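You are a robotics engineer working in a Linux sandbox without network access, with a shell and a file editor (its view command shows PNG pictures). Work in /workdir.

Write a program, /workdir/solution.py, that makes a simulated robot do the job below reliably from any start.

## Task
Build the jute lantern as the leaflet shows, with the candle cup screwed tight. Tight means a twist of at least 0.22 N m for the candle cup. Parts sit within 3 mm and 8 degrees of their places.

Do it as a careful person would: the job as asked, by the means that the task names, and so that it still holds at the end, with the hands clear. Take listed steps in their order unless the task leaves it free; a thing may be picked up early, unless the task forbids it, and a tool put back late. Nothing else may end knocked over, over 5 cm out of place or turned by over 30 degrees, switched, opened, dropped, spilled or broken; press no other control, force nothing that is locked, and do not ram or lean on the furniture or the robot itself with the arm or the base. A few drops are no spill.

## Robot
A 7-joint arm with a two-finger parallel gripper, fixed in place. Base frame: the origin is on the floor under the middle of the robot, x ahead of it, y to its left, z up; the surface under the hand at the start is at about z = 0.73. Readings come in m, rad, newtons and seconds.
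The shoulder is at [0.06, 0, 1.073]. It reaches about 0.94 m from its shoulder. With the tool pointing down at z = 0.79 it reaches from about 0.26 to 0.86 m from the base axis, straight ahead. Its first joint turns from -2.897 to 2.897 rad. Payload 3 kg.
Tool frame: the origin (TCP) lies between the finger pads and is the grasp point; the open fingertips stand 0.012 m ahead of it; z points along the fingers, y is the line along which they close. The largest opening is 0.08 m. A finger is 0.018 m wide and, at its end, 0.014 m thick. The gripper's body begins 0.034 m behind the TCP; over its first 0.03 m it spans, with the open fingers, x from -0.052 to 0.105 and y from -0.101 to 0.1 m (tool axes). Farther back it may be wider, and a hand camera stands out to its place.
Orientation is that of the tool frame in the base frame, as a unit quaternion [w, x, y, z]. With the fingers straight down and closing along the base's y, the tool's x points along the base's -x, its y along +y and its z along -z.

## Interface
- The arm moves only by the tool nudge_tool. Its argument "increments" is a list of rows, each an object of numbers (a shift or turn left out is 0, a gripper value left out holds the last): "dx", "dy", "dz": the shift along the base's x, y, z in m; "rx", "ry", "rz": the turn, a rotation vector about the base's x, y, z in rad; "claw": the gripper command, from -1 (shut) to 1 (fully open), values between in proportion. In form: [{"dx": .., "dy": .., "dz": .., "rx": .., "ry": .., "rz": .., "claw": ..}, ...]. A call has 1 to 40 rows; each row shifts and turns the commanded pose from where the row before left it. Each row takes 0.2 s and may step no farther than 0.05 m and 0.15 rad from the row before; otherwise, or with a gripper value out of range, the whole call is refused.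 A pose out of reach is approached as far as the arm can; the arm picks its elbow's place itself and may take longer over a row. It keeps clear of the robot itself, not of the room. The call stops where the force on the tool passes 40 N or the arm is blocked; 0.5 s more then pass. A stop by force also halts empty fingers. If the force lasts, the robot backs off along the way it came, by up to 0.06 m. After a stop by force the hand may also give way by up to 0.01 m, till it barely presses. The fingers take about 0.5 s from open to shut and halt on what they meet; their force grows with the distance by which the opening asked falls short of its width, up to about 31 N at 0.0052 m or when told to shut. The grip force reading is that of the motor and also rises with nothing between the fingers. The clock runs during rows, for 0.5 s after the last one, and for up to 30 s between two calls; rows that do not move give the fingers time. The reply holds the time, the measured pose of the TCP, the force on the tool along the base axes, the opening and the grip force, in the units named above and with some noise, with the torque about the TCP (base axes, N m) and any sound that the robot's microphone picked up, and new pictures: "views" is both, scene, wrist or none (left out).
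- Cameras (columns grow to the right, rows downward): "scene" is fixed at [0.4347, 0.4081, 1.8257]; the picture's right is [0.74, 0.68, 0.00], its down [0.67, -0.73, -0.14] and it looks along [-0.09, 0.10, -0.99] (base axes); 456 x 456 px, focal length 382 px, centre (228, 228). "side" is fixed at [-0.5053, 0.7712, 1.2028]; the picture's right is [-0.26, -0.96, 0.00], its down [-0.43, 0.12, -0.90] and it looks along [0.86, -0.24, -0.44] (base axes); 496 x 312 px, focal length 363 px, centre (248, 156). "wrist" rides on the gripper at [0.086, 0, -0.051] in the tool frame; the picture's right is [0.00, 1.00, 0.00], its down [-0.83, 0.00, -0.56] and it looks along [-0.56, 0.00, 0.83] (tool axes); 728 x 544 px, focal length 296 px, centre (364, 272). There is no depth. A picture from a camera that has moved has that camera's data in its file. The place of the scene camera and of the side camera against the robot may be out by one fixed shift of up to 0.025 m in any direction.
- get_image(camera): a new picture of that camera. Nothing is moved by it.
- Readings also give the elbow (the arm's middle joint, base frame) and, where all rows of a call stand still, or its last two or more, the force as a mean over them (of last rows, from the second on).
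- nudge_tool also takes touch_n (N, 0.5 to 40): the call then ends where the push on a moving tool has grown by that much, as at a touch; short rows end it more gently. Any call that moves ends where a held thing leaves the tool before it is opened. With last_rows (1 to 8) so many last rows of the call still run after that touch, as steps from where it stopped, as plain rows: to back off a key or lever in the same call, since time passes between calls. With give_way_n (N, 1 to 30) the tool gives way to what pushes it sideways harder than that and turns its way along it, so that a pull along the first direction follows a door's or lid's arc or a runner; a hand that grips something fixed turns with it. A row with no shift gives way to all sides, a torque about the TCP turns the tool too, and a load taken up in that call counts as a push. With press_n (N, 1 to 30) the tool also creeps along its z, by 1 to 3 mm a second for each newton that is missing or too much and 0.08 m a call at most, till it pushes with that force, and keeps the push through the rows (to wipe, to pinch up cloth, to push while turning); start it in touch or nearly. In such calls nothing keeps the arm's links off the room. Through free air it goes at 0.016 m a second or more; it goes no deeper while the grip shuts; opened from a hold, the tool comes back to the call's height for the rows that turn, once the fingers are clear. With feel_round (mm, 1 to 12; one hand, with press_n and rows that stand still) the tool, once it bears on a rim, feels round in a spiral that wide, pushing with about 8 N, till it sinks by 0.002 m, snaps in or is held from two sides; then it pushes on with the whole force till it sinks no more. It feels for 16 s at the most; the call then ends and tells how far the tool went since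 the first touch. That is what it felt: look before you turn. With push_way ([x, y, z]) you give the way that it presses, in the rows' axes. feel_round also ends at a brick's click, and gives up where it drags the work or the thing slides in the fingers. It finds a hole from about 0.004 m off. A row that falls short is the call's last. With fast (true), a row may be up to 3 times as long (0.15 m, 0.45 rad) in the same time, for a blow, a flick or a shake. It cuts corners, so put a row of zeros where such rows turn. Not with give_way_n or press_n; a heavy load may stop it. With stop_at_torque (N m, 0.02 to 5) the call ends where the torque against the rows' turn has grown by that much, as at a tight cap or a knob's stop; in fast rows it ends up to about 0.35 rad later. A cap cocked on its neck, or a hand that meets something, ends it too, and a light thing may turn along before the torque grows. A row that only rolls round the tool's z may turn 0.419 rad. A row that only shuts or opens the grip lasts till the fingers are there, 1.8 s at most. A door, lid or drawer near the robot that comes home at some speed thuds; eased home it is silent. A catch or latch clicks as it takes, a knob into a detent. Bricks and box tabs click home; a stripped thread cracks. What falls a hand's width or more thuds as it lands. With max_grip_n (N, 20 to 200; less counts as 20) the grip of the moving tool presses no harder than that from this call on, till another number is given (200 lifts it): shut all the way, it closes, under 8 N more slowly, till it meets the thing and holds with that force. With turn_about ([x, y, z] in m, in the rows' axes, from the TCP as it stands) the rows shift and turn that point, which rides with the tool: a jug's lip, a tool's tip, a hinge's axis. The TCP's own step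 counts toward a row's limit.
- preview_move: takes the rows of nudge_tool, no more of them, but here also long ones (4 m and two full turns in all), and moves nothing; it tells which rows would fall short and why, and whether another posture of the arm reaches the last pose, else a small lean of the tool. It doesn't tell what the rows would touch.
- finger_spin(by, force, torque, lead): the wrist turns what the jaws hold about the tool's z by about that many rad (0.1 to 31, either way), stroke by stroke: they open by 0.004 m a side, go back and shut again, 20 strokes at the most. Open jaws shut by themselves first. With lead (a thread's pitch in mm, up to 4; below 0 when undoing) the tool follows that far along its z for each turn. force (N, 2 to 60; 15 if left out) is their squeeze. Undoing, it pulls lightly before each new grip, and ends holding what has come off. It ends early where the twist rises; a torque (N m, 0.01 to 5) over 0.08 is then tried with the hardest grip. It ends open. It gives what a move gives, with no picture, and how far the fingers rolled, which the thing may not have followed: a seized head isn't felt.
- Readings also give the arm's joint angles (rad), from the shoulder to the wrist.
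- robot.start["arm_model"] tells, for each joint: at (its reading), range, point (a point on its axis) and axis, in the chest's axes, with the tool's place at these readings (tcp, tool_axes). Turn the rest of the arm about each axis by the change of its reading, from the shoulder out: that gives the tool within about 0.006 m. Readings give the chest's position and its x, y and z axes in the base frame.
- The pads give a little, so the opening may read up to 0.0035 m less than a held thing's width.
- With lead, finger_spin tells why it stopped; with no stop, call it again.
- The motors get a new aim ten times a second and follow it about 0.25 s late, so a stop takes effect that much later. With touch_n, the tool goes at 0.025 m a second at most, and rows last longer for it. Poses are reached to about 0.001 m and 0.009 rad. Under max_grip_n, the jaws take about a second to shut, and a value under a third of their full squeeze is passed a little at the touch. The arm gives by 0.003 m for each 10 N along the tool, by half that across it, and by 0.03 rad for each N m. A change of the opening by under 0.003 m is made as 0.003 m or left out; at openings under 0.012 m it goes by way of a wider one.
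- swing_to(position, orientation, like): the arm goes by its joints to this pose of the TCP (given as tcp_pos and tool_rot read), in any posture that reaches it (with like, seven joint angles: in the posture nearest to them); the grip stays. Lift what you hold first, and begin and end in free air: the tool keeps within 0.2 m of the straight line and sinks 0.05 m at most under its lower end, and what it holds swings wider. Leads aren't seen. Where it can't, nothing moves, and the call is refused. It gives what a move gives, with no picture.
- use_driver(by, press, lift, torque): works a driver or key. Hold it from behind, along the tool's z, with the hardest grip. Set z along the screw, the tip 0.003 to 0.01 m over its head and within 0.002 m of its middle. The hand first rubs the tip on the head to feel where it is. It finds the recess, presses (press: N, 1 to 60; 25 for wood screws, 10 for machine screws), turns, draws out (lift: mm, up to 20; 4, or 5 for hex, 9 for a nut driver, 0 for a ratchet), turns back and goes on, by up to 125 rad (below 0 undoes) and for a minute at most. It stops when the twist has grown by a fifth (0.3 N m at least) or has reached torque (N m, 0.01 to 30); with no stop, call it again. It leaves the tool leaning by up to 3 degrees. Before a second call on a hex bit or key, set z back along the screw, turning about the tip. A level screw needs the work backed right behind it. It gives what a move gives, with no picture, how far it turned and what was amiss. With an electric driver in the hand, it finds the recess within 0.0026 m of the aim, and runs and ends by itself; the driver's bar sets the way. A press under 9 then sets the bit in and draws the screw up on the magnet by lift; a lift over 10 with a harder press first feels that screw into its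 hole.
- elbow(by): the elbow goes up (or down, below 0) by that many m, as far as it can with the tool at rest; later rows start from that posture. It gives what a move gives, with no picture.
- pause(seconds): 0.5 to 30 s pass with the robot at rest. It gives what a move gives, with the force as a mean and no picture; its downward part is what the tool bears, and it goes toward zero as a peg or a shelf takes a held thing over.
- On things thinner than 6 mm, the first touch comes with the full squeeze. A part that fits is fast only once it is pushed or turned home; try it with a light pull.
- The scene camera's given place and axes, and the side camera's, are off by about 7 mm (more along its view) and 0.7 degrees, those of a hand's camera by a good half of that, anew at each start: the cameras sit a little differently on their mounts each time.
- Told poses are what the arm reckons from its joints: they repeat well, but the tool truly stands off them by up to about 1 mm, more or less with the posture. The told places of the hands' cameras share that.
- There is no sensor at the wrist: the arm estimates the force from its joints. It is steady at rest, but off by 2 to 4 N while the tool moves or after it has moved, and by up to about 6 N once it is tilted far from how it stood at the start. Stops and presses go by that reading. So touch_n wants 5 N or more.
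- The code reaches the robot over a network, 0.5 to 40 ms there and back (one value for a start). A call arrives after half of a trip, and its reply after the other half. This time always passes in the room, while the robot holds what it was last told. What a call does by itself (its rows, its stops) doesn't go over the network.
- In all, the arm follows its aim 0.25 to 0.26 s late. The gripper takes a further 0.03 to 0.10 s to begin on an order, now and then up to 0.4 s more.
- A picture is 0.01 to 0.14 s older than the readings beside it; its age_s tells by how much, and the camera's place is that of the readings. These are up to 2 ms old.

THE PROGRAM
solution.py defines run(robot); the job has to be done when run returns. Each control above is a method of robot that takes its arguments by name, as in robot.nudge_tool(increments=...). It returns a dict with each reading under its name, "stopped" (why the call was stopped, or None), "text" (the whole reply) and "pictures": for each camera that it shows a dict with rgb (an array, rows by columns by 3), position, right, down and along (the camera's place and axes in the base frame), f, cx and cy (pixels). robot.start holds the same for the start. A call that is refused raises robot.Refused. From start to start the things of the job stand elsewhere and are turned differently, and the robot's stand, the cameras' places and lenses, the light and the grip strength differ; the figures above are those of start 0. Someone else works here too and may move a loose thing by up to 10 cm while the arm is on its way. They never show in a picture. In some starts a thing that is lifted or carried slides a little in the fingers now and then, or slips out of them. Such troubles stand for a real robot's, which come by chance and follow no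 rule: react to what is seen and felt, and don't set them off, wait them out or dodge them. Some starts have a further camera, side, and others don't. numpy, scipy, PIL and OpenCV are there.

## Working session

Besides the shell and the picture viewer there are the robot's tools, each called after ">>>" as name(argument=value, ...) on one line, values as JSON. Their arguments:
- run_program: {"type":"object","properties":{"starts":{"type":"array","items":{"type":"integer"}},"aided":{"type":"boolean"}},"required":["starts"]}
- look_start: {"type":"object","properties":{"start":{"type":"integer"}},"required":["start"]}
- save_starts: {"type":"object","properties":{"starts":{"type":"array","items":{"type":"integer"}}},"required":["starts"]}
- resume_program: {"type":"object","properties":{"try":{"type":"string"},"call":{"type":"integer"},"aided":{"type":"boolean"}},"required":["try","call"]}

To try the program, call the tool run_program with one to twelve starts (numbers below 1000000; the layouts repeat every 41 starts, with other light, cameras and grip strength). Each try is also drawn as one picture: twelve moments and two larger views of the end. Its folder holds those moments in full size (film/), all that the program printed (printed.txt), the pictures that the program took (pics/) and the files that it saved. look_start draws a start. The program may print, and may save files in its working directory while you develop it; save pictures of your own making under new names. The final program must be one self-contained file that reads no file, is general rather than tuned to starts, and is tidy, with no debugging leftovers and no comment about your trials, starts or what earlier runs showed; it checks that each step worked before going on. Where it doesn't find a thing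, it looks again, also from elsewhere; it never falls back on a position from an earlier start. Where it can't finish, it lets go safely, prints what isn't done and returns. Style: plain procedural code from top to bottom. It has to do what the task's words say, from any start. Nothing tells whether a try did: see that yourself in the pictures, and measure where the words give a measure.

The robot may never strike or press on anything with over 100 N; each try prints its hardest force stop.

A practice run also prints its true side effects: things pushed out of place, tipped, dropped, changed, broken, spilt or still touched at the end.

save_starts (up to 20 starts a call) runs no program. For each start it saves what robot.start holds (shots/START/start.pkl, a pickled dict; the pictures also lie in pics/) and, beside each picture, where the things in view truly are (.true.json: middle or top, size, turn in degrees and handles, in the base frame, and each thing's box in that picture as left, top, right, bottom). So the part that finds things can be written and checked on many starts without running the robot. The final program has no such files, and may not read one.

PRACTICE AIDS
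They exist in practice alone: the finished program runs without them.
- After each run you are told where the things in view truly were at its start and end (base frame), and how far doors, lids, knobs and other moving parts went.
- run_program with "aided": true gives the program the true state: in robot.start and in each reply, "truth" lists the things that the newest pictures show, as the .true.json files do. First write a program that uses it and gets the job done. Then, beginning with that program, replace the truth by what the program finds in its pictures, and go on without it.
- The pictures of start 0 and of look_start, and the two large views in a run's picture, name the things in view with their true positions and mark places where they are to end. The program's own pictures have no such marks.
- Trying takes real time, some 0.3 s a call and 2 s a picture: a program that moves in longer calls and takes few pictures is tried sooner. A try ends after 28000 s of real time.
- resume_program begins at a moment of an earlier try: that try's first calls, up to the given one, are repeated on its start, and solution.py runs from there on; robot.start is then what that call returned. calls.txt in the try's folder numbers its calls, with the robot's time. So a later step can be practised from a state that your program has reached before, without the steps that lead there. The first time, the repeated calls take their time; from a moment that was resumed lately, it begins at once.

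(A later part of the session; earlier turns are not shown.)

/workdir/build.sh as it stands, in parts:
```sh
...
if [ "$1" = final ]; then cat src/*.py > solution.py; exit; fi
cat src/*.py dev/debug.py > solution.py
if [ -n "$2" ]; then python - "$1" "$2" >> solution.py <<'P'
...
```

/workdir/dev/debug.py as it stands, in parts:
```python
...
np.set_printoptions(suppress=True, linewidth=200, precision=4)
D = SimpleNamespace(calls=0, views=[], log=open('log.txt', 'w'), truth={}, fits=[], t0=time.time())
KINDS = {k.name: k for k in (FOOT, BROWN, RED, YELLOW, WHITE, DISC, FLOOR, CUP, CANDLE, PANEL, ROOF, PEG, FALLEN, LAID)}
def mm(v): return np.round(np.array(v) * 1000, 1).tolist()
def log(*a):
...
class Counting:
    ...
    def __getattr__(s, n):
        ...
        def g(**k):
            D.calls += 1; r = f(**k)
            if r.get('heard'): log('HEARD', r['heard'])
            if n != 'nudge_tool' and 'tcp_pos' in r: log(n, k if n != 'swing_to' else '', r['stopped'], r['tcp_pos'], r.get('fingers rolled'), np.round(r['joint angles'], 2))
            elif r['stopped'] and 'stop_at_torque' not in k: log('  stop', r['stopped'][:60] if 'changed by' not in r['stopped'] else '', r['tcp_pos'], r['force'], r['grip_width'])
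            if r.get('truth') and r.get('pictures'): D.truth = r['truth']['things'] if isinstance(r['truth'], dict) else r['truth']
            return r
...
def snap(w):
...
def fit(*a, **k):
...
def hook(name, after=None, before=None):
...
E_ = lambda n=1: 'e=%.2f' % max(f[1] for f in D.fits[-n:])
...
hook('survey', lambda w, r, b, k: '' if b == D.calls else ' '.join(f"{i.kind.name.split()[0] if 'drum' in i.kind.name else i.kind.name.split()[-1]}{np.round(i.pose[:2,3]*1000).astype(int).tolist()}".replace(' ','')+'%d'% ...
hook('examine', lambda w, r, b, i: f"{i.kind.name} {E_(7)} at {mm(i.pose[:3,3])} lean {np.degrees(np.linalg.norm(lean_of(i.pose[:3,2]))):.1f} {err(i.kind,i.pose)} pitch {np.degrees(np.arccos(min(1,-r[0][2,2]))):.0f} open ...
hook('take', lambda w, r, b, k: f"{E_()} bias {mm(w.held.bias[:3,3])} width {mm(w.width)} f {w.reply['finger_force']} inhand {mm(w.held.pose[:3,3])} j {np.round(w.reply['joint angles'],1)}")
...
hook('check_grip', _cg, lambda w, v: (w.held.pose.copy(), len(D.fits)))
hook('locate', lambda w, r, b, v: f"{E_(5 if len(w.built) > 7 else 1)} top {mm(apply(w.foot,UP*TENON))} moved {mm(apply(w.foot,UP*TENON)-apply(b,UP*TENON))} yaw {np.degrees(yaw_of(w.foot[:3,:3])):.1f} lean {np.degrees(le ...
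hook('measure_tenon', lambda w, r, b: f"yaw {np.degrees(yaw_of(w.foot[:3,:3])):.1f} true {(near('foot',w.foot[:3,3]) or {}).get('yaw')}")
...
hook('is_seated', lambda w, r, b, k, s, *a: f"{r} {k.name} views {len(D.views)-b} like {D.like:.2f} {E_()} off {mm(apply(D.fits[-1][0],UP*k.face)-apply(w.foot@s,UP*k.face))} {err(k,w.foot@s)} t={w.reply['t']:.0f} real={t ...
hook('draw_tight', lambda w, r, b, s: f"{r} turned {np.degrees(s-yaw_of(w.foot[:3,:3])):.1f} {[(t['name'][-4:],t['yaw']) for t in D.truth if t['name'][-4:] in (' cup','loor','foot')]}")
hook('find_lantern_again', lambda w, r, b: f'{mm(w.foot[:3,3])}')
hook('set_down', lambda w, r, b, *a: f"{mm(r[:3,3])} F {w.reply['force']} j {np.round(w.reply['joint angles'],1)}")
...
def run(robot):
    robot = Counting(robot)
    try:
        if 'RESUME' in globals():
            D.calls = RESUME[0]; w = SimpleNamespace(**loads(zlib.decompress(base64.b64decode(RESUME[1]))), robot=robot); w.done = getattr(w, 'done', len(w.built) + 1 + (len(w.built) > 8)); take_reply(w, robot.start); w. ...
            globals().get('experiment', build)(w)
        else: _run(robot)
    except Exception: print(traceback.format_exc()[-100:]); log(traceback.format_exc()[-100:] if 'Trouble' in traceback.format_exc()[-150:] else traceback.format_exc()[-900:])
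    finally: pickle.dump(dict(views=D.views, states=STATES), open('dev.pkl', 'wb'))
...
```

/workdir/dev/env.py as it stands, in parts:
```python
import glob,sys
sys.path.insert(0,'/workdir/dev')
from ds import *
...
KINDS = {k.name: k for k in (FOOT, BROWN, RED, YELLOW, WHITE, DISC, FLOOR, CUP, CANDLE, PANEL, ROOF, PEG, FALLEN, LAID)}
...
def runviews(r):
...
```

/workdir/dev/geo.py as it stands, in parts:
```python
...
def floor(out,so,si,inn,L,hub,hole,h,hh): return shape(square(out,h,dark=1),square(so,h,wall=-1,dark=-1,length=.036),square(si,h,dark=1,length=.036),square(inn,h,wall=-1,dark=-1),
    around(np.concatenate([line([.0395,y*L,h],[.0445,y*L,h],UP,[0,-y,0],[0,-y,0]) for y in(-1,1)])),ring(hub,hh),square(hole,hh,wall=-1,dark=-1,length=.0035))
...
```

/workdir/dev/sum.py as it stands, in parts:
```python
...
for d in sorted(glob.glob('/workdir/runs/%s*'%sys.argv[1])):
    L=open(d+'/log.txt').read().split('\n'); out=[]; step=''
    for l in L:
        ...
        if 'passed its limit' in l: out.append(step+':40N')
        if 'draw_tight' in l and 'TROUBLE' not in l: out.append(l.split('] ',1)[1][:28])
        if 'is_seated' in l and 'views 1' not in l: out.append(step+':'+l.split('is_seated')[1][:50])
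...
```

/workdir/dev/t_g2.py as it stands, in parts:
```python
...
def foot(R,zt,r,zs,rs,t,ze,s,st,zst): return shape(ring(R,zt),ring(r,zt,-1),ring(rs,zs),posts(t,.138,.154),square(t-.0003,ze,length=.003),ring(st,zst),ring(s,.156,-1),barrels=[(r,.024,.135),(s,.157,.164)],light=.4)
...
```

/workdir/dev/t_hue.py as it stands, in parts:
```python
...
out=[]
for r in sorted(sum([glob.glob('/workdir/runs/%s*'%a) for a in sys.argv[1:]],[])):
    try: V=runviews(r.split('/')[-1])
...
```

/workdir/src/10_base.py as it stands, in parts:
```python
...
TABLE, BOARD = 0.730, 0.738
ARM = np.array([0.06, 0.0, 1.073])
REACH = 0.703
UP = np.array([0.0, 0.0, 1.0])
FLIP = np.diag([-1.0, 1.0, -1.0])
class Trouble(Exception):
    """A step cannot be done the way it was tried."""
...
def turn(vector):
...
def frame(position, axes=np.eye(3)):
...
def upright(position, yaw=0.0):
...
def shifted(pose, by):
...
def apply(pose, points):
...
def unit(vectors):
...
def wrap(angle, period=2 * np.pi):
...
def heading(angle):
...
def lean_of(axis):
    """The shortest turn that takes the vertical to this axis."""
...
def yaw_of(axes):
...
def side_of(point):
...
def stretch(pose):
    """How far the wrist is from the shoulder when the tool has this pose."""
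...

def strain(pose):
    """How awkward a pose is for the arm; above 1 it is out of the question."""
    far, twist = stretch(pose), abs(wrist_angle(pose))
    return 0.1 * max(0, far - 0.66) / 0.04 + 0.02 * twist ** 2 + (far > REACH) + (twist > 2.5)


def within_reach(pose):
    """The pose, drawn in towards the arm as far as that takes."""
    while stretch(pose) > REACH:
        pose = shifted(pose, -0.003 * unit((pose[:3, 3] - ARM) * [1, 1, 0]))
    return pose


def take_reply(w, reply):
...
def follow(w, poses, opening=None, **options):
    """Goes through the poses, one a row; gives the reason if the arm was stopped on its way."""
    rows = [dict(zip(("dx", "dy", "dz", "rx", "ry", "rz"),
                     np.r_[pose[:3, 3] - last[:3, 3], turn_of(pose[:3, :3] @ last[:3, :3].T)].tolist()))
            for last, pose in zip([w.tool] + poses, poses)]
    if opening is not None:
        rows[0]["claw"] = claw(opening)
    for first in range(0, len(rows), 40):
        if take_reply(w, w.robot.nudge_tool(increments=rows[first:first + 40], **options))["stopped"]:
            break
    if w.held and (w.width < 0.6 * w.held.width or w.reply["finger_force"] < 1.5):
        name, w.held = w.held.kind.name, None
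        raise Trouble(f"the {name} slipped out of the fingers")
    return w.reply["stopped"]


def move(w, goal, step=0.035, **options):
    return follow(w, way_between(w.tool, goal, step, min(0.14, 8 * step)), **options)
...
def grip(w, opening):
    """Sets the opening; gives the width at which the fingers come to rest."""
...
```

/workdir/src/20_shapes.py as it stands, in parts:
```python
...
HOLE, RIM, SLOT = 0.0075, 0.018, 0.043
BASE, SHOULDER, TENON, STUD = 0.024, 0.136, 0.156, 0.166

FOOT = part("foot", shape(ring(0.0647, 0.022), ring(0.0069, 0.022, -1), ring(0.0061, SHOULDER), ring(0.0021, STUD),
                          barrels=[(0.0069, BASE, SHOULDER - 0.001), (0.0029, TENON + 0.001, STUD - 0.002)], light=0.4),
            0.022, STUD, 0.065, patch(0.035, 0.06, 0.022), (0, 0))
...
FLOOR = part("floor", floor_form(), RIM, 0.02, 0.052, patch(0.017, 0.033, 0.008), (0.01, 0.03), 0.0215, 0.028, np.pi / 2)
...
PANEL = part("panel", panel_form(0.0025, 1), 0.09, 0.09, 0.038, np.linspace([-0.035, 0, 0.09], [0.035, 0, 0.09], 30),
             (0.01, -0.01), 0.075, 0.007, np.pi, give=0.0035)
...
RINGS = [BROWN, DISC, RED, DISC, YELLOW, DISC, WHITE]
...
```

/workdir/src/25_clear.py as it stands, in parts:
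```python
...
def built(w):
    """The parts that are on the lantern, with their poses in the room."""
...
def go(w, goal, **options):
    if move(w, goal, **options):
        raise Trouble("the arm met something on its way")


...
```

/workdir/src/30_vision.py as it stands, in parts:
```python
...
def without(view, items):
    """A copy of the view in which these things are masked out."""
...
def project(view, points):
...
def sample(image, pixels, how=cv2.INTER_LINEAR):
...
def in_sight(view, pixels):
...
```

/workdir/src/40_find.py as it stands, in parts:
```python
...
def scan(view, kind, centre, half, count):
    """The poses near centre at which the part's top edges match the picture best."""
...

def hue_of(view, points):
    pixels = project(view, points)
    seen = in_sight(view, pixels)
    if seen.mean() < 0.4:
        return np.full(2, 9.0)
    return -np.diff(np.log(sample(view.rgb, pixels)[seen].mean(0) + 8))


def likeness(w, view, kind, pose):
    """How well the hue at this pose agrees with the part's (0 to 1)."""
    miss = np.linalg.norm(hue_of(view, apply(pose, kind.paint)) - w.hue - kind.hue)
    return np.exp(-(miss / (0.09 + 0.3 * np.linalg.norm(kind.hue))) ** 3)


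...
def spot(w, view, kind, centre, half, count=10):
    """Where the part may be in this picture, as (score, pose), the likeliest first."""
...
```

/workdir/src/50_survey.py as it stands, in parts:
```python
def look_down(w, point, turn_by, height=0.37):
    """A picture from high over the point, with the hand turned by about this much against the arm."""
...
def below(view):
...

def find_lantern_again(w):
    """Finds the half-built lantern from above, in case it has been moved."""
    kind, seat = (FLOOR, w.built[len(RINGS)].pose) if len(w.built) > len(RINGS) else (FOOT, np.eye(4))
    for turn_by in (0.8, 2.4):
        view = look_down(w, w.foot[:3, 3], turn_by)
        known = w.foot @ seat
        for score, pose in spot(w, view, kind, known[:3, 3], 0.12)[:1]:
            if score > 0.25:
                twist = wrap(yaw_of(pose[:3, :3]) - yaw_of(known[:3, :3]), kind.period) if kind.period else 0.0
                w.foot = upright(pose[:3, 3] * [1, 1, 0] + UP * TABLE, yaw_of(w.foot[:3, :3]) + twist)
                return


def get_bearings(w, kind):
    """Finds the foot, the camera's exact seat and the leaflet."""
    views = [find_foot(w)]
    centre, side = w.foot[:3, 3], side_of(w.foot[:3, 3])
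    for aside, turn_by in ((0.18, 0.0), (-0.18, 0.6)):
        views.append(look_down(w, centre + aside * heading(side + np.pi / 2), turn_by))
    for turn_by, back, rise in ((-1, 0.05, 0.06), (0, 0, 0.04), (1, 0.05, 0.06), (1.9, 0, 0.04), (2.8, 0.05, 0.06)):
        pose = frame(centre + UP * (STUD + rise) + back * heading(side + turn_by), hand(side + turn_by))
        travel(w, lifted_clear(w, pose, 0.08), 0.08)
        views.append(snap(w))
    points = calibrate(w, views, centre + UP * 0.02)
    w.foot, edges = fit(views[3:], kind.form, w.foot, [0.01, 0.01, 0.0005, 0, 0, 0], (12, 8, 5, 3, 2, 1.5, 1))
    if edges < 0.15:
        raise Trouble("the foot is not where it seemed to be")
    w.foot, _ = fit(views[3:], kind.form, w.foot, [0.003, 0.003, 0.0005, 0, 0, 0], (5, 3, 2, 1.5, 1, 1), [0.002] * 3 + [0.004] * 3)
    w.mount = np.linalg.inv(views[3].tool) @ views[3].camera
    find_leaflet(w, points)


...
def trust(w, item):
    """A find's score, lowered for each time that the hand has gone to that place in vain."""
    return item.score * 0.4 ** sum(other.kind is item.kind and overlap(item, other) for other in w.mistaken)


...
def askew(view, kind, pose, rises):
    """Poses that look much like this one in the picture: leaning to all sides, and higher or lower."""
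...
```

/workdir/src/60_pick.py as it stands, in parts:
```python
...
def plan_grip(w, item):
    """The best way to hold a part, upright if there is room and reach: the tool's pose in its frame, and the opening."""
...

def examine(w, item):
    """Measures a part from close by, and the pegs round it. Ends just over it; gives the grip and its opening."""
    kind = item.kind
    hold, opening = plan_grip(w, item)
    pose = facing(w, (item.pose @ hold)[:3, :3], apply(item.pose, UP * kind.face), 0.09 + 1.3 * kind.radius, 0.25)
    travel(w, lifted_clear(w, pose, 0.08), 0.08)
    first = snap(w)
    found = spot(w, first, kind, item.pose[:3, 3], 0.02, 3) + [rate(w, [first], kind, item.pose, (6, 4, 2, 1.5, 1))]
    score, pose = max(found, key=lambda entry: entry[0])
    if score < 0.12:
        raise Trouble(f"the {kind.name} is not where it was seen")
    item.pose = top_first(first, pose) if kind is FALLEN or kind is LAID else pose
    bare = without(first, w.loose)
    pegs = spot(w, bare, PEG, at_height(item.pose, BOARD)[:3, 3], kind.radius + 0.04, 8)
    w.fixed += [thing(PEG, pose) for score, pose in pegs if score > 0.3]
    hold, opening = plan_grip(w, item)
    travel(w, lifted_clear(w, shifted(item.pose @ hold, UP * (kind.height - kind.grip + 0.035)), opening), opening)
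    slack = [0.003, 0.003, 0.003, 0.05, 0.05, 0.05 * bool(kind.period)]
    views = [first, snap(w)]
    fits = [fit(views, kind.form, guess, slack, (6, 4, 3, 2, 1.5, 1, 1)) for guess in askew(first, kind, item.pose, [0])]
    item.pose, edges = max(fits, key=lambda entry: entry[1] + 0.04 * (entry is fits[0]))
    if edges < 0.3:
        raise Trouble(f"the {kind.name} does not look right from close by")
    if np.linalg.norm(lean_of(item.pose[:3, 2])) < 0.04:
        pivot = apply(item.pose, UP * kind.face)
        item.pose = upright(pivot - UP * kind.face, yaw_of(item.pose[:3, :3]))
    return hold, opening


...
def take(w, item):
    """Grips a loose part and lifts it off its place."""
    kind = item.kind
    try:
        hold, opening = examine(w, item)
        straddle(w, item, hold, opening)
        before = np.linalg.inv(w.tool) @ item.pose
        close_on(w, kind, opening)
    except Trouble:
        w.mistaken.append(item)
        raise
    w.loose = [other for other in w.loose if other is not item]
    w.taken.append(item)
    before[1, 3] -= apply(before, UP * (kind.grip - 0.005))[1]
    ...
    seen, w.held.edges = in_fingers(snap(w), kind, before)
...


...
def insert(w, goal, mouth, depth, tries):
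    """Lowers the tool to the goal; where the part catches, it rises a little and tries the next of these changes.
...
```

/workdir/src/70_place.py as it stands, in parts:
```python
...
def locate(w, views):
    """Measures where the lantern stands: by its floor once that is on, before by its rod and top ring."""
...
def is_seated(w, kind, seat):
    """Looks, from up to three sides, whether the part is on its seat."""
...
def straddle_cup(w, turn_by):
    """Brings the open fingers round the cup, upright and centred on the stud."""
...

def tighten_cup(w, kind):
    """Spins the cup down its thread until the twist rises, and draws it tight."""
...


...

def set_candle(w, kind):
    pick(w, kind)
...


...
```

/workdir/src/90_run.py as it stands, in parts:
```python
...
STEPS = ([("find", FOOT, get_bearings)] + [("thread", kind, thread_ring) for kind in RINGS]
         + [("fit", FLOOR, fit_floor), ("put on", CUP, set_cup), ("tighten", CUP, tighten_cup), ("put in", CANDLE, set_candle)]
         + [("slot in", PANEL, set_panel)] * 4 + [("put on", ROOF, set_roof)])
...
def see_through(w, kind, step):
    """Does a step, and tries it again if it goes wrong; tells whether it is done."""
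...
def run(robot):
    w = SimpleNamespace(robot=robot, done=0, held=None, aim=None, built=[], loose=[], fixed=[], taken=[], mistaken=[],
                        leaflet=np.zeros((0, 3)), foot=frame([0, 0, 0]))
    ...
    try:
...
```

```bash
cd /workdir && cat > dev/t_lean.py <<'E'
import sys; sys.path.insert(0,'/workdir/dev')
from env import *
import re
out=[]
for r in sorted(sum([glob.glob('/workdir/runs/%s*'%a) for a in sys.argv[1:]],[])):
    try: V=runviews(r.split('/')[-1])
    except Exception as e: continue
    for l in open(r+'/log.txt'):
        m=re.match(r'\[\d+ v(\d+)\] examine (.*?) e=([\d.]+) at (\[.*?\]) lean ([\d.]+)',l)
        if not m or m.group(2) not in KINDS: continue
        i=int(m.group(1)); k=KINDS[m.group(2)]; at=np.array(eval(m.group(4)))/1000
        views=[V[i-1],V[i]]
        if views[0].by!='examine': continue
        T=[t for t in V[i].truth if k.name.split()[-1] in t['name']]
        if not T: continue
        t=min(T,key=lambda t:np.linalg.norm(np.array(t['centre'])-at))
        found=spot(views[0].w,views[0],k,np.r_[t['centre'][:2],t['centre'][2]-k.height/2],0.01,3)
        if not found: continue
        pose=found[0][1]
        slack=[0.003,0.003,0.003,0.05,0.05,0.05*bool(k.period)]
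        fits=[fit(views,k.form,g,slack,(6,4,3,2,1.5,1,1)) for g in askew(views[0],k,pose,[0])]
        up=upright(apply(pose,UP*k.face)-UP*k.face,yaw_of(pose[:3,:3]))
        u=fit(views,k.form,up,[0.003,0.003,0.003,0.002,0.002,0.05*bool(k.period)],(6,4,3,2,1.5,1,1))
        ln=lambda p:np.degrees(np.linalg.norm(lean_of(p[:3,2])))
        b=max(fits,key=lambda e:e[1])
        print(r.split('/')[-1],i,k.name.replace(' ','_'),'ztrue %.1f'%(1000*(t['centre'][2]-k.height/2-BOARD)),'up %.2f %.1f'%(u[1],ln(u[0])),'first %.2f %.1f'%(fits[0][1],ln(fits[0][0])),'best %.2f %.1f'%(b[1],ln(b[0])),'logged',m.group(5),flush=True)
E
time python dev/t_lean.py 032 033 034 035 036 042 043 > dev/lean.txt; wc -l dev/lean.txt; awk '$14>2.3 || $16>2.3' dev/lean.txt | cut -c1-120
```

```text
192 dev/lean.txt
032_start1 19 candle ztrue -0.5 up 0.47 0.0 first 0.51 1.0 best 0.54 8.6 logged 0.0
032_start1 30 panel ztrue 0.0 up 0.73 0.0 first 0.74 2.8 best 0.74 2.8 logged 2.8
032_start12 26 panel ztrue 0.0 up 0.48 0.0 first 0.46 0.5 best 0.47 13.1 logged 0.0
032_start3 19 candle ztrue -0.5 up 0.59 0.0 first 0.52 2.7 best 0.52 2.7 logged 2.6
032_start5 29 panel ztrue 0.0 up 0.65 0.0 first 0.66 0.6 best 0.68 11.1 logged 0.0
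032_start7 19 candle ztrue -0.5 up 0.64 0.0 first 0.56 1.7 best 0.63 9.1 logged 0.0
033_start1 48 candle ztrue -0.5 up 0.45 0.0 first 0.48 2.8 best 0.48 2.8 logged 2.7
033_start12 67 panel ztrue 0.0 up 0.55 0.0 first 0.56 0.2 best 0.56 10.7 logged 0.0
034_start1 24 fallen_panel ztrue 6.5 up 0.23 0.0 first 0.36 8.6 best 0.73 15.6 logged 15.6
034_start1 39 fallen_panel ztrue 5.5 up 0.26 0.0 first 0.36 0.8 best 0.36 0.8 logged 19.9
034_start1 54 fallen_panel ztrue 5.5 up 0.37 0.0 first 0.37 0.7 best 0.41 4.7 logged 19.4
034_start1 69 fallen_panel ztrue 5.5 up 0.22 0.0 first 0.42 8.5 best 0.70 18.9 logged 19.0
034_start1 84 fallen_panel ztrue 8.5 up 0.29 0.0 first 0.33 5.6 best 0.67 19.6 logged 19.9
034_start1 112 fallen_panel ztrue -3.5 up 0.36 0.1 first 0.75 6.1 best 0.75 6.1 logged 6.1
034_start1 127 fallen_panel ztrue -3.5 up 0.44 0.0 first 0.77 5.9 best 0.77 5.9 logged 5.9
035_start5 6 panel ztrue 0.0 up 0.56 0.0 first 0.57 0.5 best 0.67 9.3 logged 0.0
035_start5 16 panel ztrue -35.0 up 0.43 0.0 first 0.47 1.8 best 0.48 10.5 logged 0.0
035_start5 48 panel ztrue -35.0 up 0.45 0.0 first 0.46 0.3 best 0.58 13.0 logged 0.0
035_start5 59 panel ztrue 0.0 up 0.65 0.0 first 0.66 0.3 best 0.66 9.9 logged 0.0
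035_start5 70 panel ztrue -35.0 up 0.43 0.0 first 0.43 0.4 best 0.45 12.4 logged 0.0
035_start5 81 panel ztrue -35.0 up 0.48 0.0 first 0.49 1.0 best 0.64 13.3 logged 0.0
036_start12 2 panel ztrue 0.0 up 0.45 0.0 first 0.48 0.5 best 0.48 10.1 logged 0.0
036_start12 12 panel ztrue -8.0 up 0.70 0.0 first 0.71 0.5 best 0.71 0.5 logged 2.5
036_start12 47 panel ztrue -8.0 up 0.68 0.0 first 0.68 0.2 best 0.68 0.2 logged 11.0
042_start12 6 fallen_panel ztrue -2.5 up 0.37 0.0 first 0.71 7.8 best 0.71 7.8 logged 7.9
043_start41 14 brown_drum ztrue 0.0 up 0.56 0.0 first 0.57 0.5 best 0.61 4.9 logged 4.9
043_start41 116 roof ztrue -1.0 up 0.35 0.0 first 0.55 3.7 best 0.55 3.7 logged 3.7
043_start47 99 panel ztrue 0.0 up 0.57 0.0 first 0.56 0.2 best 0.56 10.5 logged 0.0
043_start52 38 yellow_drum ztrue -3.0 up 0.43 0.0 first 0.48 6.5 best 0.62 14.3 logged 14.3
043_start52 53 yellow_drum ztrue -3.0 up 0.46 0.0 first 0.55 5.8 best 0.65 12.4 logged 15.6
043_start54 105 panel ztrue 0.0 up 0.46 0.0 first 0.44 0.3 best 0.50 11.0 logged 10.2
043_start54 116 panel ztrue 0.0 up 0.34 0.0 first 0.34 0.9 best 0.46 9.5 logged 0.0
043_start58 113 white_drum ztrue 0.0 up 0.57 0.0 first 0.63 1.9 best 0.63 1.9 logged 9.8
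043_start58 149 candle ztrue -0.5 up 0.50 0.0 first 0.57 2.7 best 0.57 2.7 logged 2.7
043_start60 38 yellow_drum ztrue 0.0 up 0.67 0.0 first 0.71 2.4 best 0.71 2.4 logged 2.3
real	1m5.871s
user	1m4.036s
sys	0m1.955s
```

```bash
cd /workdir && python - <<'E'
import re
def sub(f,a,b):
    s=open(f).read(); assert s.count(a)==1,(f,a,s.count(a)); open(f,'w').write(s.replace(a,b))
B='src/10_base.py'
sub(B,'REACH = 0.703\n','REACH, NEAREST = 0.703, 0.305\n')
sub(B,'''def strain(pose):''','''def cramped(pose):
    """Whether the wrist comes too near the robot's body when the tool has this pose."""
    return np.hypot(*(pose[:3, 3] - 0.207 * pose[:3, 2] - ARM)[:2]) < NEAREST


def strain(pose):''')
sub(B,'(far > REACH) + (twist > 2.5)','(far > REACH) + (twist > 2.5) + 2 * cramped(pose)')
sub(B,'''    """The pose, drawn in towards the arm as far as that takes."""
    while stretch(pose) > REACH:
        pose = shifted(pose, -0.003 * unit((pose[:3, 3] - ARM) * [1, 1, 0]))
    return pose
''','''    """The pose, moved towards the arm or away from it as far as that takes."""
    outwards = 0.003 * heading(side_of(pose[:3, 3]))
    while stretch(pose) > REACH:
        pose = shifted(pose, -outwards)
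    while cramped(pose):
        pose = shifted(pose, outwards)
    return pose
''')
sub(B,'''gives the reason if the arm was stopped on its way."""''','''tells whether the arm was stopped or fell short."""''')
sub(B,'''    return w.reply["stopped"]


def move''','''    return bool(w.reply["stopped"]) or np.linalg.norm(w.tool[:3, 3] - poses[-1][:3, 3]) > 0.007


def move''')
sub('src/25_clear.py','the arm met something on its way','the arm did not get where it was sent')
F='src/40_find.py'
sub(F,'''def hue_of(view, points):
    pixels = project(view, points)
    seen = in_sight(view, pixels)
    if seen.mean() < 0.4:
        return np.full(2, 9.0)
    return -np.diff(np.log(sample(view.rgb, pixels)[seen].mean(0) + 8))
''','''def colour_of(view, points):
    """The logarithms of red, green and blue at these points; a colour that nothing has if they are out of sight."""
    pixels = project(view, points)
    seen = in_sight(view, pixels)
    return np.log(sample(view.rgb, pixels)[seen].mean(0) + 8) if seen.mean() >= 0.4 else np.array([18.0, 9.0, 0.0])


def hue_of(view, points):
    return -np.diff(colour_of(view, points))
''')
sub(F,'''    """How well the hue at this pose agrees with the part's (0 to 1)."""
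    miss = np.linalg.norm(hue_of(view, apply(pose, kind.paint)) - w.hue - kind.hue)
''','''    """How well the hue at this pose agrees with the part's (0 to 1), allowing for some overexposure."""
    colour, hue = colour_of(view, apply(pose, kind.paint)), w.hue + kind.hue
    expected = colour[2] + np.array([hue.sum(), hue[1], 0])
    expected -= np.clip(expected - np.log(255 + 8), 0, 0.25)
    miss = np.linalg.norm(np.diff(colour - expected))
''')
S='src/50_survey.py'
s=open(S).read(); a=s.index('def find_lantern_again'); b=s.index('def get_bearings')
s=s[:a]+'''def find_lantern_again(w):
    """Finds the half-built lantern from above, in case it has been moved."""
    kind, seat = (FLOOR, w.built[len(RINGS)].pose) if len(w.built) > len(RINGS) else (FOOT, np.eye(4))
    known = w.foot @ seat
    for turn_by in (0.8, 2.4):
        view = look_down(w, w.foot[:3, 3], turn_by)
        pose, edges = max((fit([view], kind.form, guess, [0.003, 0.003, 0.001, 0, 0, 0.05], (2, 1.5, 1))
                           for guess in [known] + scan(view, kind, known[:3, 3], 0.12, 10)), key=lambda entry: entry[1])
        if edges > 0.3:
            twist = wrap(yaw_of(pose[:3, :3]) - yaw_of(known[:3, :3]), kind.period) if kind.period else 0.0
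            w.foot = upright(pose[:3, 3] * [1, 1, 0] + UP * TABLE, yaw_of(w.foot[:3, :3]) + twist)
            return


'''+s[b:]
open(S,'w').write(s)
sub(S,'for each time that the hand has gone to that place in vain','for each time that a closer look has not borne it out')
P='src/60_pick.py'
sub(P,'''def examine(w, item):''','''def levelled(kind, pose):
    return upright(apply(pose, UP * kind.face) - UP * kind.face, yaw_of(pose[:3, :3]))


def examine(w, item):''')
sub(P,'''    kind = item.kind
    hold, opening = plan_grip(w, item)
    pose = facing''','''    kind, item.score = item.kind, 0.0
    hold, opening = plan_grip(w, item)
    pose = facing''')
sub(P,'''    fits = [fit(views, kind.form, guess, slack, (6, 4, 3, 2, 1.5, 1, 1)) for guess in askew(first, kind, item.pose, [0])]
    item.pose, edges = max(fits, key=lambda entry: entry[1] + 0.04 * (entry is fits[0]))
    if edges < 0.3:
        raise Trouble(f"the {kind.name} does not look right from close by")
    if np.linalg.norm(lean_of(item.pose[:3, 2])) < 0.04:
        pivot = apply(item.pose, UP * kind.face)
        item.pose = upright(pivot - UP * kind.face, yaw_of(item.pose[:3, :3]))
''','''    guesses = [levelled(kind, item.pose)] + ([item.pose] if kind is PANEL else askew(first, kind, item.pose, [0]))
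    fits = [fit(views, kind.form, guess, slack, (6, 4, 3, 2, 1.5, 1, 1)) for guess in guesses]
    item.pose, item.score = max(fits, key=lambda entry: entry[1] + 0.1 * (entry is fits[0]))
    if item.score < 0.3:
        raise Trouble(f"the {kind.name} does not look right from close by")
    if np.linalg.norm(lean_of(item.pose[:3, 2])) < 0.04:
        item.pose = levelled(kind, item.pose)
''')
sub(P,'''        w.mistaken.append(item)
''','''        if item.score < 0.5:
            w.mistaken.append(item)
''')
L='src/70_place.py'
s=open(L).read(); a=s.index('def tighten_cup'); b=s.index('def set_candle')
s=s[:a]+'''def spin_cup(w):
    """Spins the cup down its thread until it meets the floor."""
    for _ in range(9):
        if w.spun < THREAD:
            straddle_cup(w, 0.8)
            reply = take_reply(w, w.robot.finger_spin(by=min(6.3, THREAD + 0.1 - w.spun), force=20, torque=0.2, lead=1.0))
            w.spun = THREAD if "twist" in (reply["stopped"] or "") else w.spun + abs(reply.get("fingers rolled", 0))


def wring_cup(w):
    """Turns the cup on by one stroke, pressing lightly; tells whether the whole lantern has begun to turn with it.

    Pressed onto the table like this, the lantern only turns under about twice the twist that is asked for.
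    """
    straddle_cup(w, 2.6)
    grip(w, 0.0)
    stopped, tight, yaws = move(w, shifted(w.tool, -UP * 0.002), 0.001), False, []
    while not stopped:
        locate(w, [snap(w)])
        yaws.append(yaw_of(w.foot[:3, :3]))
        tight = wrap(yaws[-3:][0] - yaws[-1]) > 0.2
        if tight or len(yaws) > 16:
            break
        stopped = follow(w, [frame(w.tool[:3, 3], turn(-UP * angle) @ w.tool[:3, :3]) for angle in (0.05, 0.1, 0.15)])
    grip(w, 0.06)
    return tight


def tighten_cup(w, kind):
    spin_cup(w)
    tight = any(wring_cup(w) for _ in range(5))
    go(w, shifted(w.tool, UP * 0.035), step=0.01)
    if not (tight and is_seated(w, kind, upright(UP * TENON))):
        raise Trouble("the candle cup does not come tight")
    w.built[-1].pose = upright(UP * TENON)


'''+s[b:]
open(L,'w').write(s)
sub('src/20_shapes.py','BASE, SHOULDER, TENON, STUD = 0.024, 0.136, 0.156, 0.166\n','BASE, SHOULDER, TENON, STUD = 0.024, 0.136, 0.156, 0.166\nTHREAD = 4 * 2 * np.pi\n')
sub('src/90_run.py','robot=robot, done=0, held=None','robot=robot, done=0, spun=0.0, held=None')
Dg='dev/debug.py'
s=open(Dg).read(); a=s.index("hook('draw_tight'"); b=s.index("hook('find_lantern_again'")
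s=s[:a]+'''hook('wring_cup', lambda w, r, b: f"{r} turned {np.degrees(b[0]-yaw_of(w.foot[:3,:3])):.1f} T {np.round(D.torques[b[1]:][-12:-1],2).tolist()} {[(t['name'][-4:],t['yaw']) for t in D.truth if t['name'][-4:] in (' cup','loor','foot')]} j {np.round(w.reply['joint angles'],1)}", lambda w: (yaw_of(w.foot[:3,:3]), len(D.torques)))
'''+s[b:]
s=s.replace("D = SimpleNamespace(calls=0,","D = SimpleNamespace(calls=0, torques=[],")
s=s.replace("            if r.get('heard')","            if 'ft_torque' in r: D.torques.append(r['ft_torque'][2])\n            if r.get('heard')")
s=s.replace("w.taken = getattr(w, 'taken', [])","w.taken = getattr(w, 'taken', []); w.spun = getattr(w, 'spun', 0.0)")
s=s.replace("{E_(7)} at","e={i.score:.2f} at")
s=s.replace("hook('locate', lambda w, r, b, v: f","hook('locate', lambda w, r, b, v: '' if D.views[-1]['by'] == 'wring_cup' and D.views[-2]['by'] == 'wring_cup' else f")
s+='''hook('follow', lambda w, r, b, p, *a: f"SHORT {mm(w.tool[:3,3]-p[-1][:3,3])} at {mm(w.tool[:3,3])} j {np.round(w.reply['joint angles'],2)} {w.reply['text'][:200]}" if not w.reply['stopped'] and np.linalg.norm(w.tool[:3,3]-p[-1][:3,3]) > 0.004 else '')
'''
open(Dg,'w').write(s)
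sub('dev/sum.py',"if 'draw_tight' in l and 'TROUBLE' not in l: out.append(l.split('] ',1)[1][:28])","if 'wring_cup True' in l: out.append(l.split('] ',1)[1].split(' [(')[0][15:])\n        if 'SHORT' in l: out.append(step+':'+l[:70])")
E
cat > dev/t_again.py <<'E'
import sys; sys.path.insert(0,'/workdir/dev')
from env import *
for r in sorted(sum([glob.glob('/workdir/runs/%s*'%a) for a in sys.argv[1:]],[])):
    try: V=runviews(r.split('/')[-1])
    except Exception as e: continue
    n=0
    for i,view in enumerate(V[1:],1):
        w=view.w
        if view.by!='look_down' or not w.built or np.hypot(*(below(view)-w.foot[:3,3])[:2])>0.045: continue
        kind, seat = (FLOOR, w.built[len(RINGS)].pose) if len(w.built) > len(RINGS) else (FOOT, np.eye(4))
        known=w.foot@seat
        F=sorted((fit([view], kind.form, guess, [0.003, 0.003, 0.001, 0, 0, 0.05], (2, 1.5, 1)) for guess in scan(view, kind, known[:3, 3], 0.12, 10)),key=lambda e:-e[1])
        T=[t for t in view.truth if ('floor' if kind is FLOOR else 'foot') in t['name']]
        c=np.array(T[0]['centre'][:2]) if T else known[:2,3]
        bad=[f[1] for f in F if np.hypot(*(f[0][:2,3]-c))>0.004]
        n+=1
        if n<4: print(r.split('/')[-1],i,len(w.built),'best %.2f'%F[0][1],mm(F[0][0][:2,3]-c),'other %.2f'%max(bad),'known %.2f'%fit([view], kind.form, known, [0.003, 0.003, 0.001, 0, 0, 0.05], (2, 1.5, 1))[1])
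E
python dev/t_again.py 03 042 043
```

```text
030_start6 34 3 best 0.48 [-1.0, 2.2] other 0.25 known 0.48
030_start6 57 5 best 0.45 [-0.9, 2.2] other 0.25 known 0.45
030_start6 93 8 best 0.87 [-1.5, 2.4] other 0.48 known 0.87
030_start8 32 3 best 0.48 [-0.4, 0.9] other 0.34 known 0.48
030_start9 32 3 best 0.43 [-0.1, -1.4] other 0.14 known 0.43
031_start14 21 1 best 0.44 [-0.3, 0.9] other 0.18 known 0.45
031_start15 38 4 best 0.51 [0.3, 0.5] other 0.32 known 0.50
033_start1 41 9 best 0.74 [0.4, -0.6] other 0.46 known 0.74
033_start1 42 9 best 0.74 [0.0, -0.4] other 0.49 known 0.73
033_start12 56 10 best 0.65 [-0.3, -0.1] other 0.43 known 0.65
033_start12 58 10 best 0.43 [-0.6, 0.1] other 0.25 known 0.43
033_start12 63 10 best 0.66 [-0.3, -0.3] other 0.45 known 0.66
033_start15 49 10 best 0.69 [0.3, 0.3] other 0.48 known 0.69
033_start15 51 10 best 0.51 [-0.4, 0.3] other 0.28 known 0.51
033_start5 49 10 best 0.72 [0.3, 0.2] other 0.48 known 0.72
033_start5 51 10 best 0.57 [-0.0, 0.1] other 0.29 known 0.57
033_start5 68 10 best 0.72 [0.1, 0.2] other 0.47 known 0.72
033_start8 56 10 best 0.44 [-0.8, 0.5] other 0.32 known 0.44
033_start8 64 10 best 0.35 [-0.2, 0.9] other 0.28 known 0.28
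033_start8 69 10 best 0.64 [0.4, 0.7] other 0.42 known 0.64
034_start1 25 11 best 0.66 [0.2, -0.5] other 0.45 known 0.66
034_start1 40 11 best 0.65 [0.3, -0.5] other 0.44 known 0.65
034_start1 55 11 best 0.69 [0.6, -0.6] other 0.44 known 0.69
035_start5 10 10 best 0.70 [0.1, 0.2] other 0.49 known 0.70
035_start5 20 10 best 0.72 [0.3, -0.4] other 0.51 known 0.72
035_start5 21 10 best 0.69 [-0.3, -0.8] other 0.48 known 0.69
036_start12 4 10 best 0.79 [-0.2, -0.1] other 0.51 known 0.79
036_start12 13 10 best 0.78 [-0.1, -0.1] other 0.51 known 0.78
036_start12 22 10 best 0.78 [-0.1, -0.1] other 0.51 known 0.78
037_start12 4 10 best 0.78 [-0.2, -0.1] other 0.50 known 0.78
037_start12 36 13 best 0.46 [-0.1, -0.2] other 0.42 known 0.46
037_start12 43 13 best 0.47 [0.3, -0.0] other 0.38 known 0.48
039_start12 9 13 best 0.48 [0.1, -0.2] other 0.44 known 0.49
039_start12 22 13 best 0.48 [-0.2, 0.0] other 0.39 known 0.48
043_start52 39 4 best 0.52 [-1.2, 0.9] other 0.34 known 0.52
043_start52 67 6 best 0.39 [0.1, -1.1] other 0.31 known 0.45
043_start52 95 7 best 0.49 [-0.8, 0.7] other 0.31 known 0.52
043_start54 109 12 best 0.47 [1.0, -0.3] other 0.45 known 0.47
043_start54 110 12 best 0.47 [1.1, -0.4] other 0.44 known 0.48
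043_start58 40 4 best 0.36 [-0.6, -0.1] other 0.13 known 0.35
043_start58 71 6 best 0.37 [-0.4, -0.3] other 0.11 known 0.37
043_start58 84 6 best 0.33 [-0.6, -0.4] other 0.16 known 0.33
043_start60 80 9 best 0.80 [0.7, -1.0] other 0.27 known 0.12
043_start60 81 9 best 0.80 [1.0, -0.8] other 0.28 known 0.12
043_start60 83 9 best 0.80 [0.6, -0.9] other 0.50 known 0.12
```

```bash
cd /workdir && sed -i 's/^        known=w.foot@seat/        known=w.foot@seat; view=without(view,built(w)[len(RINGS)+1:])\n        if len(w.built)<10: continue/' dev/t_again.py && python dev/t_again.py 033_start8 034 037 039 043_start54
```

```text
033_start8 56 10 best 0.60 [-0.9, 0.5] other 0.36 known 0.62
033_start8 64 10 best 0.40 [-0.3, 0.8] other 0.23 known 0.31
033_start8 69 10 best 0.70 [0.3, 0.8] other 0.48 known 0.70
034_start1 25 11 best 0.85 [0.3, -0.5] other 0.59 known 0.85
034_start1 40 11 best 0.83 [0.3, -0.4] other 0.57 known 0.83
034_start1 55 11 best 0.84 [0.7, -0.6] other 0.51 known 0.84
037_start12 4 10 best 0.87 [-0.2, -0.1] other 0.55 known 0.87
037_start12 36 13 best 0.72 [1.1, -0.4] other 0.58 known 0.72
037_start12 43 13 best 0.66 [-0.0, 0.1] other 0.54 known 0.67
039_start12 9 13 best 0.73 [1.1, -0.4] other 0.59 known 0.73
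039_start12 22 13 best 0.70 [-0.1, 0.1] other 0.59 known 0.70
043_start54 109 12 best 0.79 [1.0, -0.4] other 0.60 known 0.79
043_start54 110 12 best 0.82 [0.3, -0.9] other 0.65 known 0.82
```

```bash
cd /workdir && python - <<'E'
def sub(f,a,b):
    s=open(f).read(); assert s.count(a)==1,(f,a,s.count(a)); open(f,'w').write(s.replace(a,b))
S='src/50_survey.py'
sub(S,'''        view = look_down(w, w.foot[:3, 3], turn_by)
        pose, edges''','''        view = without(look_down(w, w.foot[:3, 3], turn_by), built(w)[len(RINGS) + 1:])
        pose, edges''')
sub(S,'        if edges > 0.3:\n            twist','        if edges > 0.28:\n            twist')
E
cat > dev/x.py <<'E'
def experiment(w):
    while w.done < 12 and see_through(w, *STEPS[w.done][1:]):
        w.done += 1
E
./build.sh runs/043_start52 322 dev/x.py; grep -n "=====" runs/043_start60/log.txt | sed -n 9,12p
```

```text
61:[231 v54] ===== 8 floor
70:[273 v68] ===== 9 candle cup
78:[298 v74] ===== 10 candle cup
89:[329 v81] ===== 10 candle cup
```

>>> resume_program(try="043_start52", call=322, aided=true)

```text
start 52: the program ran to its end; ended at 1000 s after 176 calls; force stops 0; side effects: none; picture: runs/052_start52/film.png
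truly, at the start (base frame, m): wound drum middle [0.425, 0.375, 0.749], turned 41.0 degrees; walnut disc middle [0.345, 0.625, 0.743], turned -17.0 degrees; wound drum middle [0.46, 0.635, 0.749], turned 126.0 degrees; walnut disc middle [0.33, 0.541, 0.743], turned 141.0 degrees; wound drum middle [0.61, 0.603, 0.745], turned 76.0 degrees; walnut disc middle [0.43, 0.54, 0.743], turned 130.0 degrees; wound drum middle [0.42, 0.477, 0.747], turned 67.0 degrees; slotted lantern floor middle [0.316, -0.033, 0.748], turned 97.0 degrees; battery candle middle [0.48, -0.102, 0.764], turned 61.0 degrees; wound shade panel middle [0.514, 0.007, 0.783], turned -87.0 degrees; wound shade panel middle [0.564, 0.01, 0.783], turned -87.0 degrees; wound shade panel middle [0.523, -0.132, 0.783], turned -87.0 degrees; wound shade panel middle [0.573, -0.129, 0.783], turned -87.0 degrees; lantern roof middle [0.333, -0.192, 0.756], turned 97.0 degrees; candle cup middle [0.456, 0.029, 0.75], turned -7.0 degrees; lantern foot middle [0.465, 0.22, 0.813], turned -90.0 degrees
truly, at the end (base frame, m): wound drum middle [0.465, 0.22, 0.765], turned 0.0 degrees; walnut disc middle [0.465, 0.221, 0.843], turned -59.0 degrees; wound drum middle [0.465, 0.22, 0.797], turned 89.0 degrees; walnut disc middle [0.464, 0.221, 0.813], turned 102.0 degrees; wound drum middle [0.464, 0.221, 0.828], turned -78.0 degrees; walnut disc middle [0.464, 0.22, 0.781], turned 88.0 degrees; wound drum middle [0.465, 0.22, 0.857], turned 6.0 degrees; slotted lantern floor middle [0.465, 0.221, 0.876], turned 160.0 degrees; battery candle middle [0.465, 0.22, 0.924], turned 131.0 degrees; wound shade panel middle [0.514, 0.007, 0.783], turned -87.0 degrees; wound shade panel middle [0.564, 0.01, 0.783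], turned -87.0 degrees; wound shade panel middle [0.523, -0.133, 0.783], turned -87.0 degrees; wound shade panel middle [0.573, -0.129, 0.783], turned -87.0 degrees; lantern roof middle [0.333, -0.192, 0.756], turned 97.0 degrees; candle cup middle [0.465, 0.221, 0.898], turned -178.0 degrees; lantern foot middle [0.465, 0.221, 0.813], turned -109.0 degrees
```

```bash
cd /workdir && cut -c1-250 runs/052_start52/log.txt; ./build.sh runs/043_start60 298 dev/x.py
```

```text
[322 v0] ===== 8 floor
[339 v8] locate e=0.49 top [464.7, 220.3, 886.1] moved [0.1, 0.3, -0.5] yaw -0.0 lean [-0.01  0.11]
[339 v8] measure_tenon yaw -0.1 true -90.0
[345 v10] examine floor e=0.88 at [316.6, -33.2, 738.7] lean 0.0 err [0.6, -0.2, 0.7] yaw -0.0 pitch 20 open 0.036 wrist -0.5 room 20.0
[351 v11] take e=0.83 bias [0.3, 0.2, 0.0] width 26.9 f 29.7 inhand [-5.3, 0.2, 23.9] j [-0.   0.1 -0.1  2.9 -0.1  0.5 -0.1]
[357 v13] check_grip e=0.79 n=1 slide [-0.0, -0.1, 0.0] twist [-0.1  0.  -0.1] err [0.1, 0.5, 0.9] yaw -0.3
[361 v13] insert calls 2 off [0.2, 0.2, 1.3] F [-0.3, -1.2, 5.6]
[365 v14] is_seated True floor views 1 like 0.86 e=0.88 off [-0.3, -0.3, 0.0] err [-0.4, 0.3, 1.1] yaw -0.1 t=716 real=503
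[365 v14] ===== 9 candle cup
[372 v16] examine candle cup e=0.78 at [455.8, 29.2, 738.7] lean 0.0 err [-0.2, 0.2, 0.7] yaw -0.0 pitch 0 open 0.060 wrist -0.9 room -2.0
[378 v17] take e=0.79 bias [-0.4, -0.0, 0.2] width 43.3 f 29.6 inhand [-0.8, 0.2, 20.4] j [ 0.1  0.3  0.   2.7 -0.   0.2  0.1]
[384 v19] check_grip e=0.75 n=1 slide [-0.2, 0.1, 0.2] twist [ 0.2  0.3 -0. ] err [-0.2, -0.0, 0.8] yaw -0.0
[384 v19] locate e=0.83 top [464.6, 220.1, 885.8] moved [-0.0, -0.2, -0.3] yaw 0.1 lean [ 0.11 -0.03]
[388 v19]   stop  [0.4647, 0.2195, 0.911] [-0.2, -1.8, 0.9] 0.0425
[388 v19] insert calls 2 off [0.2, 0.2, 4.3] F [-0.2, -1.8, 0.9]
[392 v20] is_seated True candle cup views 1 like 1.00 e=0.81 off [0.1, 0.2, 0.3] err [-0.4, 0.1, 0.3] yaw 0.0 t=755 real=548
[392 v20] ===== 10 candle cup
[394 v21] locate e=0.87 top [464.4, 220.3, 885.8] moved [-0.2, 0.2, 0.0] yaw 0.1 lean [ 0.02 -0.03]
[396 v21] finger_spin {'by': 6.3, 'force': 20, 'torque': 0.2, 'lead': 1.0} None [0.4648, 0.2198, 0.9065] 6.301 [ 0.28  0.03  0.22  2.52  0.    0.59 -0.79]
[398 v21] finger_spin {'by': 6.3, 'force': 20, 'torque': 0.2, 'lead': 1.0} None [0.465, 0.2202, 0.9066] 6.301 [ 0.26  0.03  0.24  2.52 -0.    0.6  -0.78]
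[400 v21] finger_spin {'by': 6.3, 'force': 20, 'torque': 0.2, 'lead': 1.0} None [0.4653, 0.2205, 0.9066] 6.301 [ 0.25  0.03  0.25  2.52 -0.    0.61 -0.78]
[402 v21] finger_spin {'by': 6.3, 'force': 20, 'torque': 0.2, 'lead': 1.0} None [0.465, 0.2207, 0.9072] 6.301 [ 0.24  0.02  0.26  2.53 -0.02  0.58 -0.76]
[406 v22] locate e=0.78 top [464.9, 219.9, 886.3] moved [0.5, -0.4, 0.5] yaw 0.0 lean [ 0.03 -0.02]
[439 v38] wring_cup False turned 0.2 T [-0.18, -0.26, -0.35, -0.05, -0.04, -0.15, -0.06, -0.23, -0.16, -0.16, -0.2] [('loor', 180.0), (' cup', -82.0), ('foot', -90.0)] j [ 0.3  0.   0.2  2.5 -0.   0.6 -0.2]
[468 v51] wring_cup True turned 19.3 T [-0.18, -0.18, -0.13, -0.14, -0.07, 0.49, 0.4, 0.41, 0.43, 0.17, 0.18] [('loor', 160.0), (' cup', -178.0), ('foot', -109.0)] j [ 0.2  0.   0.2  2.5 -0.   0.6 -0.8]
[471 v52] is_seated True candle cup views 1 like 0.99 e=0.80 off [0.1, 0.1, 0.5] err [-0.3, -0.5, -0.2] yaw -0.0 t=958 real=1404
[471 v52] ===== 11 candle
[476 v54] examine candle e=0.55 at [480.5, -101.0, 736.0] lean 0.0 err [0.5, 1.0, -1.5] yaw -0.0 pitch 11 open 0.052 wrist -0.6 room -2.0999999046325684
[479 v54]   stop  [0.4788, -0.1009, 0.7735] [0.5, -0.1, -0.4] 0.0519
[482 v55] take e=0.62 bias [0.4, 0.2, -0.4] width 35.1 f 29.7 inhand [6.0, 0.2, 37.1] j [-0.2  0.3  0.1  2.6  0.9 -0.  -1. ]
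[488 v57] check_grip e=0.55 n=1 slide [0.2, 0.4, 0.0] twist [ 0.4 -0.1 -0.1] err [-0.6, 1.3, -2.2] yaw 0.0
[488 v57] locate e=0.82 top [464.5, 220.2, 886.3] moved [-0.1, -0.3, 0.5] yaw -19.5 lean [-0.09  0.02]
[492 v57]   stop  [0.4644, 0.2192, 0.943] [-0.8, 0.5, 1.1] 0.0351
[494 v57] insert calls 4 off [-0.6, 1.1, 0.4] F [-1.5, -1.8, 2.4]
[498 v58] is_seated True candle views 1 like 0.98 e=0.44 off [-0.6, 0.3, -1.2] err [-0.5, 0.3, 0.3] yaw 0.0 t=1000 real=1442
```

>>> resume_program(try="043_start60", call=298, aided=true)

```text
start 60: the program ran to its end; ended at 731 s after 104 calls; force stops 0; side effects: none; picture: runs/053_start60/film.png
truly, at the start (base frame, m): wound drum middle [0.519, 0.349, 0.749], turned 67.0 degrees; walnut disc middle [0.371, 0.451, 0.743], turned -71.0 degrees; wound drum middle [0.435, 0.455, 0.749], turned -90.0 degrees; walnut disc middle [0.325, 0.365, 0.743], turned -90.0 degrees; wound drum middle [0.501, 0.485, 0.748], turned -5.0 degrees; walnut disc middle [0.455, 0.244, 0.743], turned -131.0 degrees; wound drum middle [0.42, 0.345, 0.747], turned -35.0 degrees; slotted lantern floor middle [0.338, -0.108, 0.748], turned -26.0 degrees; battery candle middle [0.43, -0.368, 0.764], turned 86.0 degrees; wound shade panel middle [0.521, -0.149, 0.783], turned -89.0 degrees; wound shade panel middle [0.571, -0.148, 0.783], turned -89.0 degrees; wound shade panel middle [0.524, -0.289, 0.783], turned -89.0 degrees; wound shade panel middle [0.574, -0.288, 0.783], turned -89.0 degrees; lantern roof middle [0.322, -0.284, 0.756], turned 104.0 degrees; candle cup middle [0.451, -0.16, 0.75], turned 91.0 degrees; lantern foot middle [0.465, 0.07, 0.813], turned -90.0 degrees
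truly, at the end (base frame, m): wound drum middle [0.465, 0.07, 0.765], turned 4.0 degrees; walnut disc middle [0.464, 0.07, 0.843], turned -158.0 degrees; wound drum middle [0.464, 0.07, 0.797], turned -107.0 degrees; walnut disc middle [0.465, 0.07, 0.813], turned -153.0 degrees; wound drum middle [0.464, 0.07, 0.828], turned -68.0 degrees; walnut disc middle [0.465, 0.069, 0.781], turned -171.0 degrees; wound drum middle [0.464, 0.07, 0.857], turned -98.0 degrees; slotted lantern floor middle [0.464, 0.07, 0.876], turned -19.0 degrees; battery candle middle [0.465, 0.07, 0.924], turned 124.0 degrees; wound shade panel middle [0.521, -0.149, 0.783], turned -89.0 degrees; wound shade panel middle [0.571, -0.148, 0.783], turned -89.0 degrees; wound shade panel middle [0.524, -0.289, 0.783], turned -89.0 degrees; wound shade panel middle [0.574, -0.288, 0.783], turned -89.0 degrees; lantern roof middle [0.322, -0.284, 0.756], turned 104.0 degrees; candle cup middle [0.465, 0.07, 0.898], turned -77.0 degrees; lantern foot middle [0.465, 0.07, 0.813], turned -108.0 degrees
```

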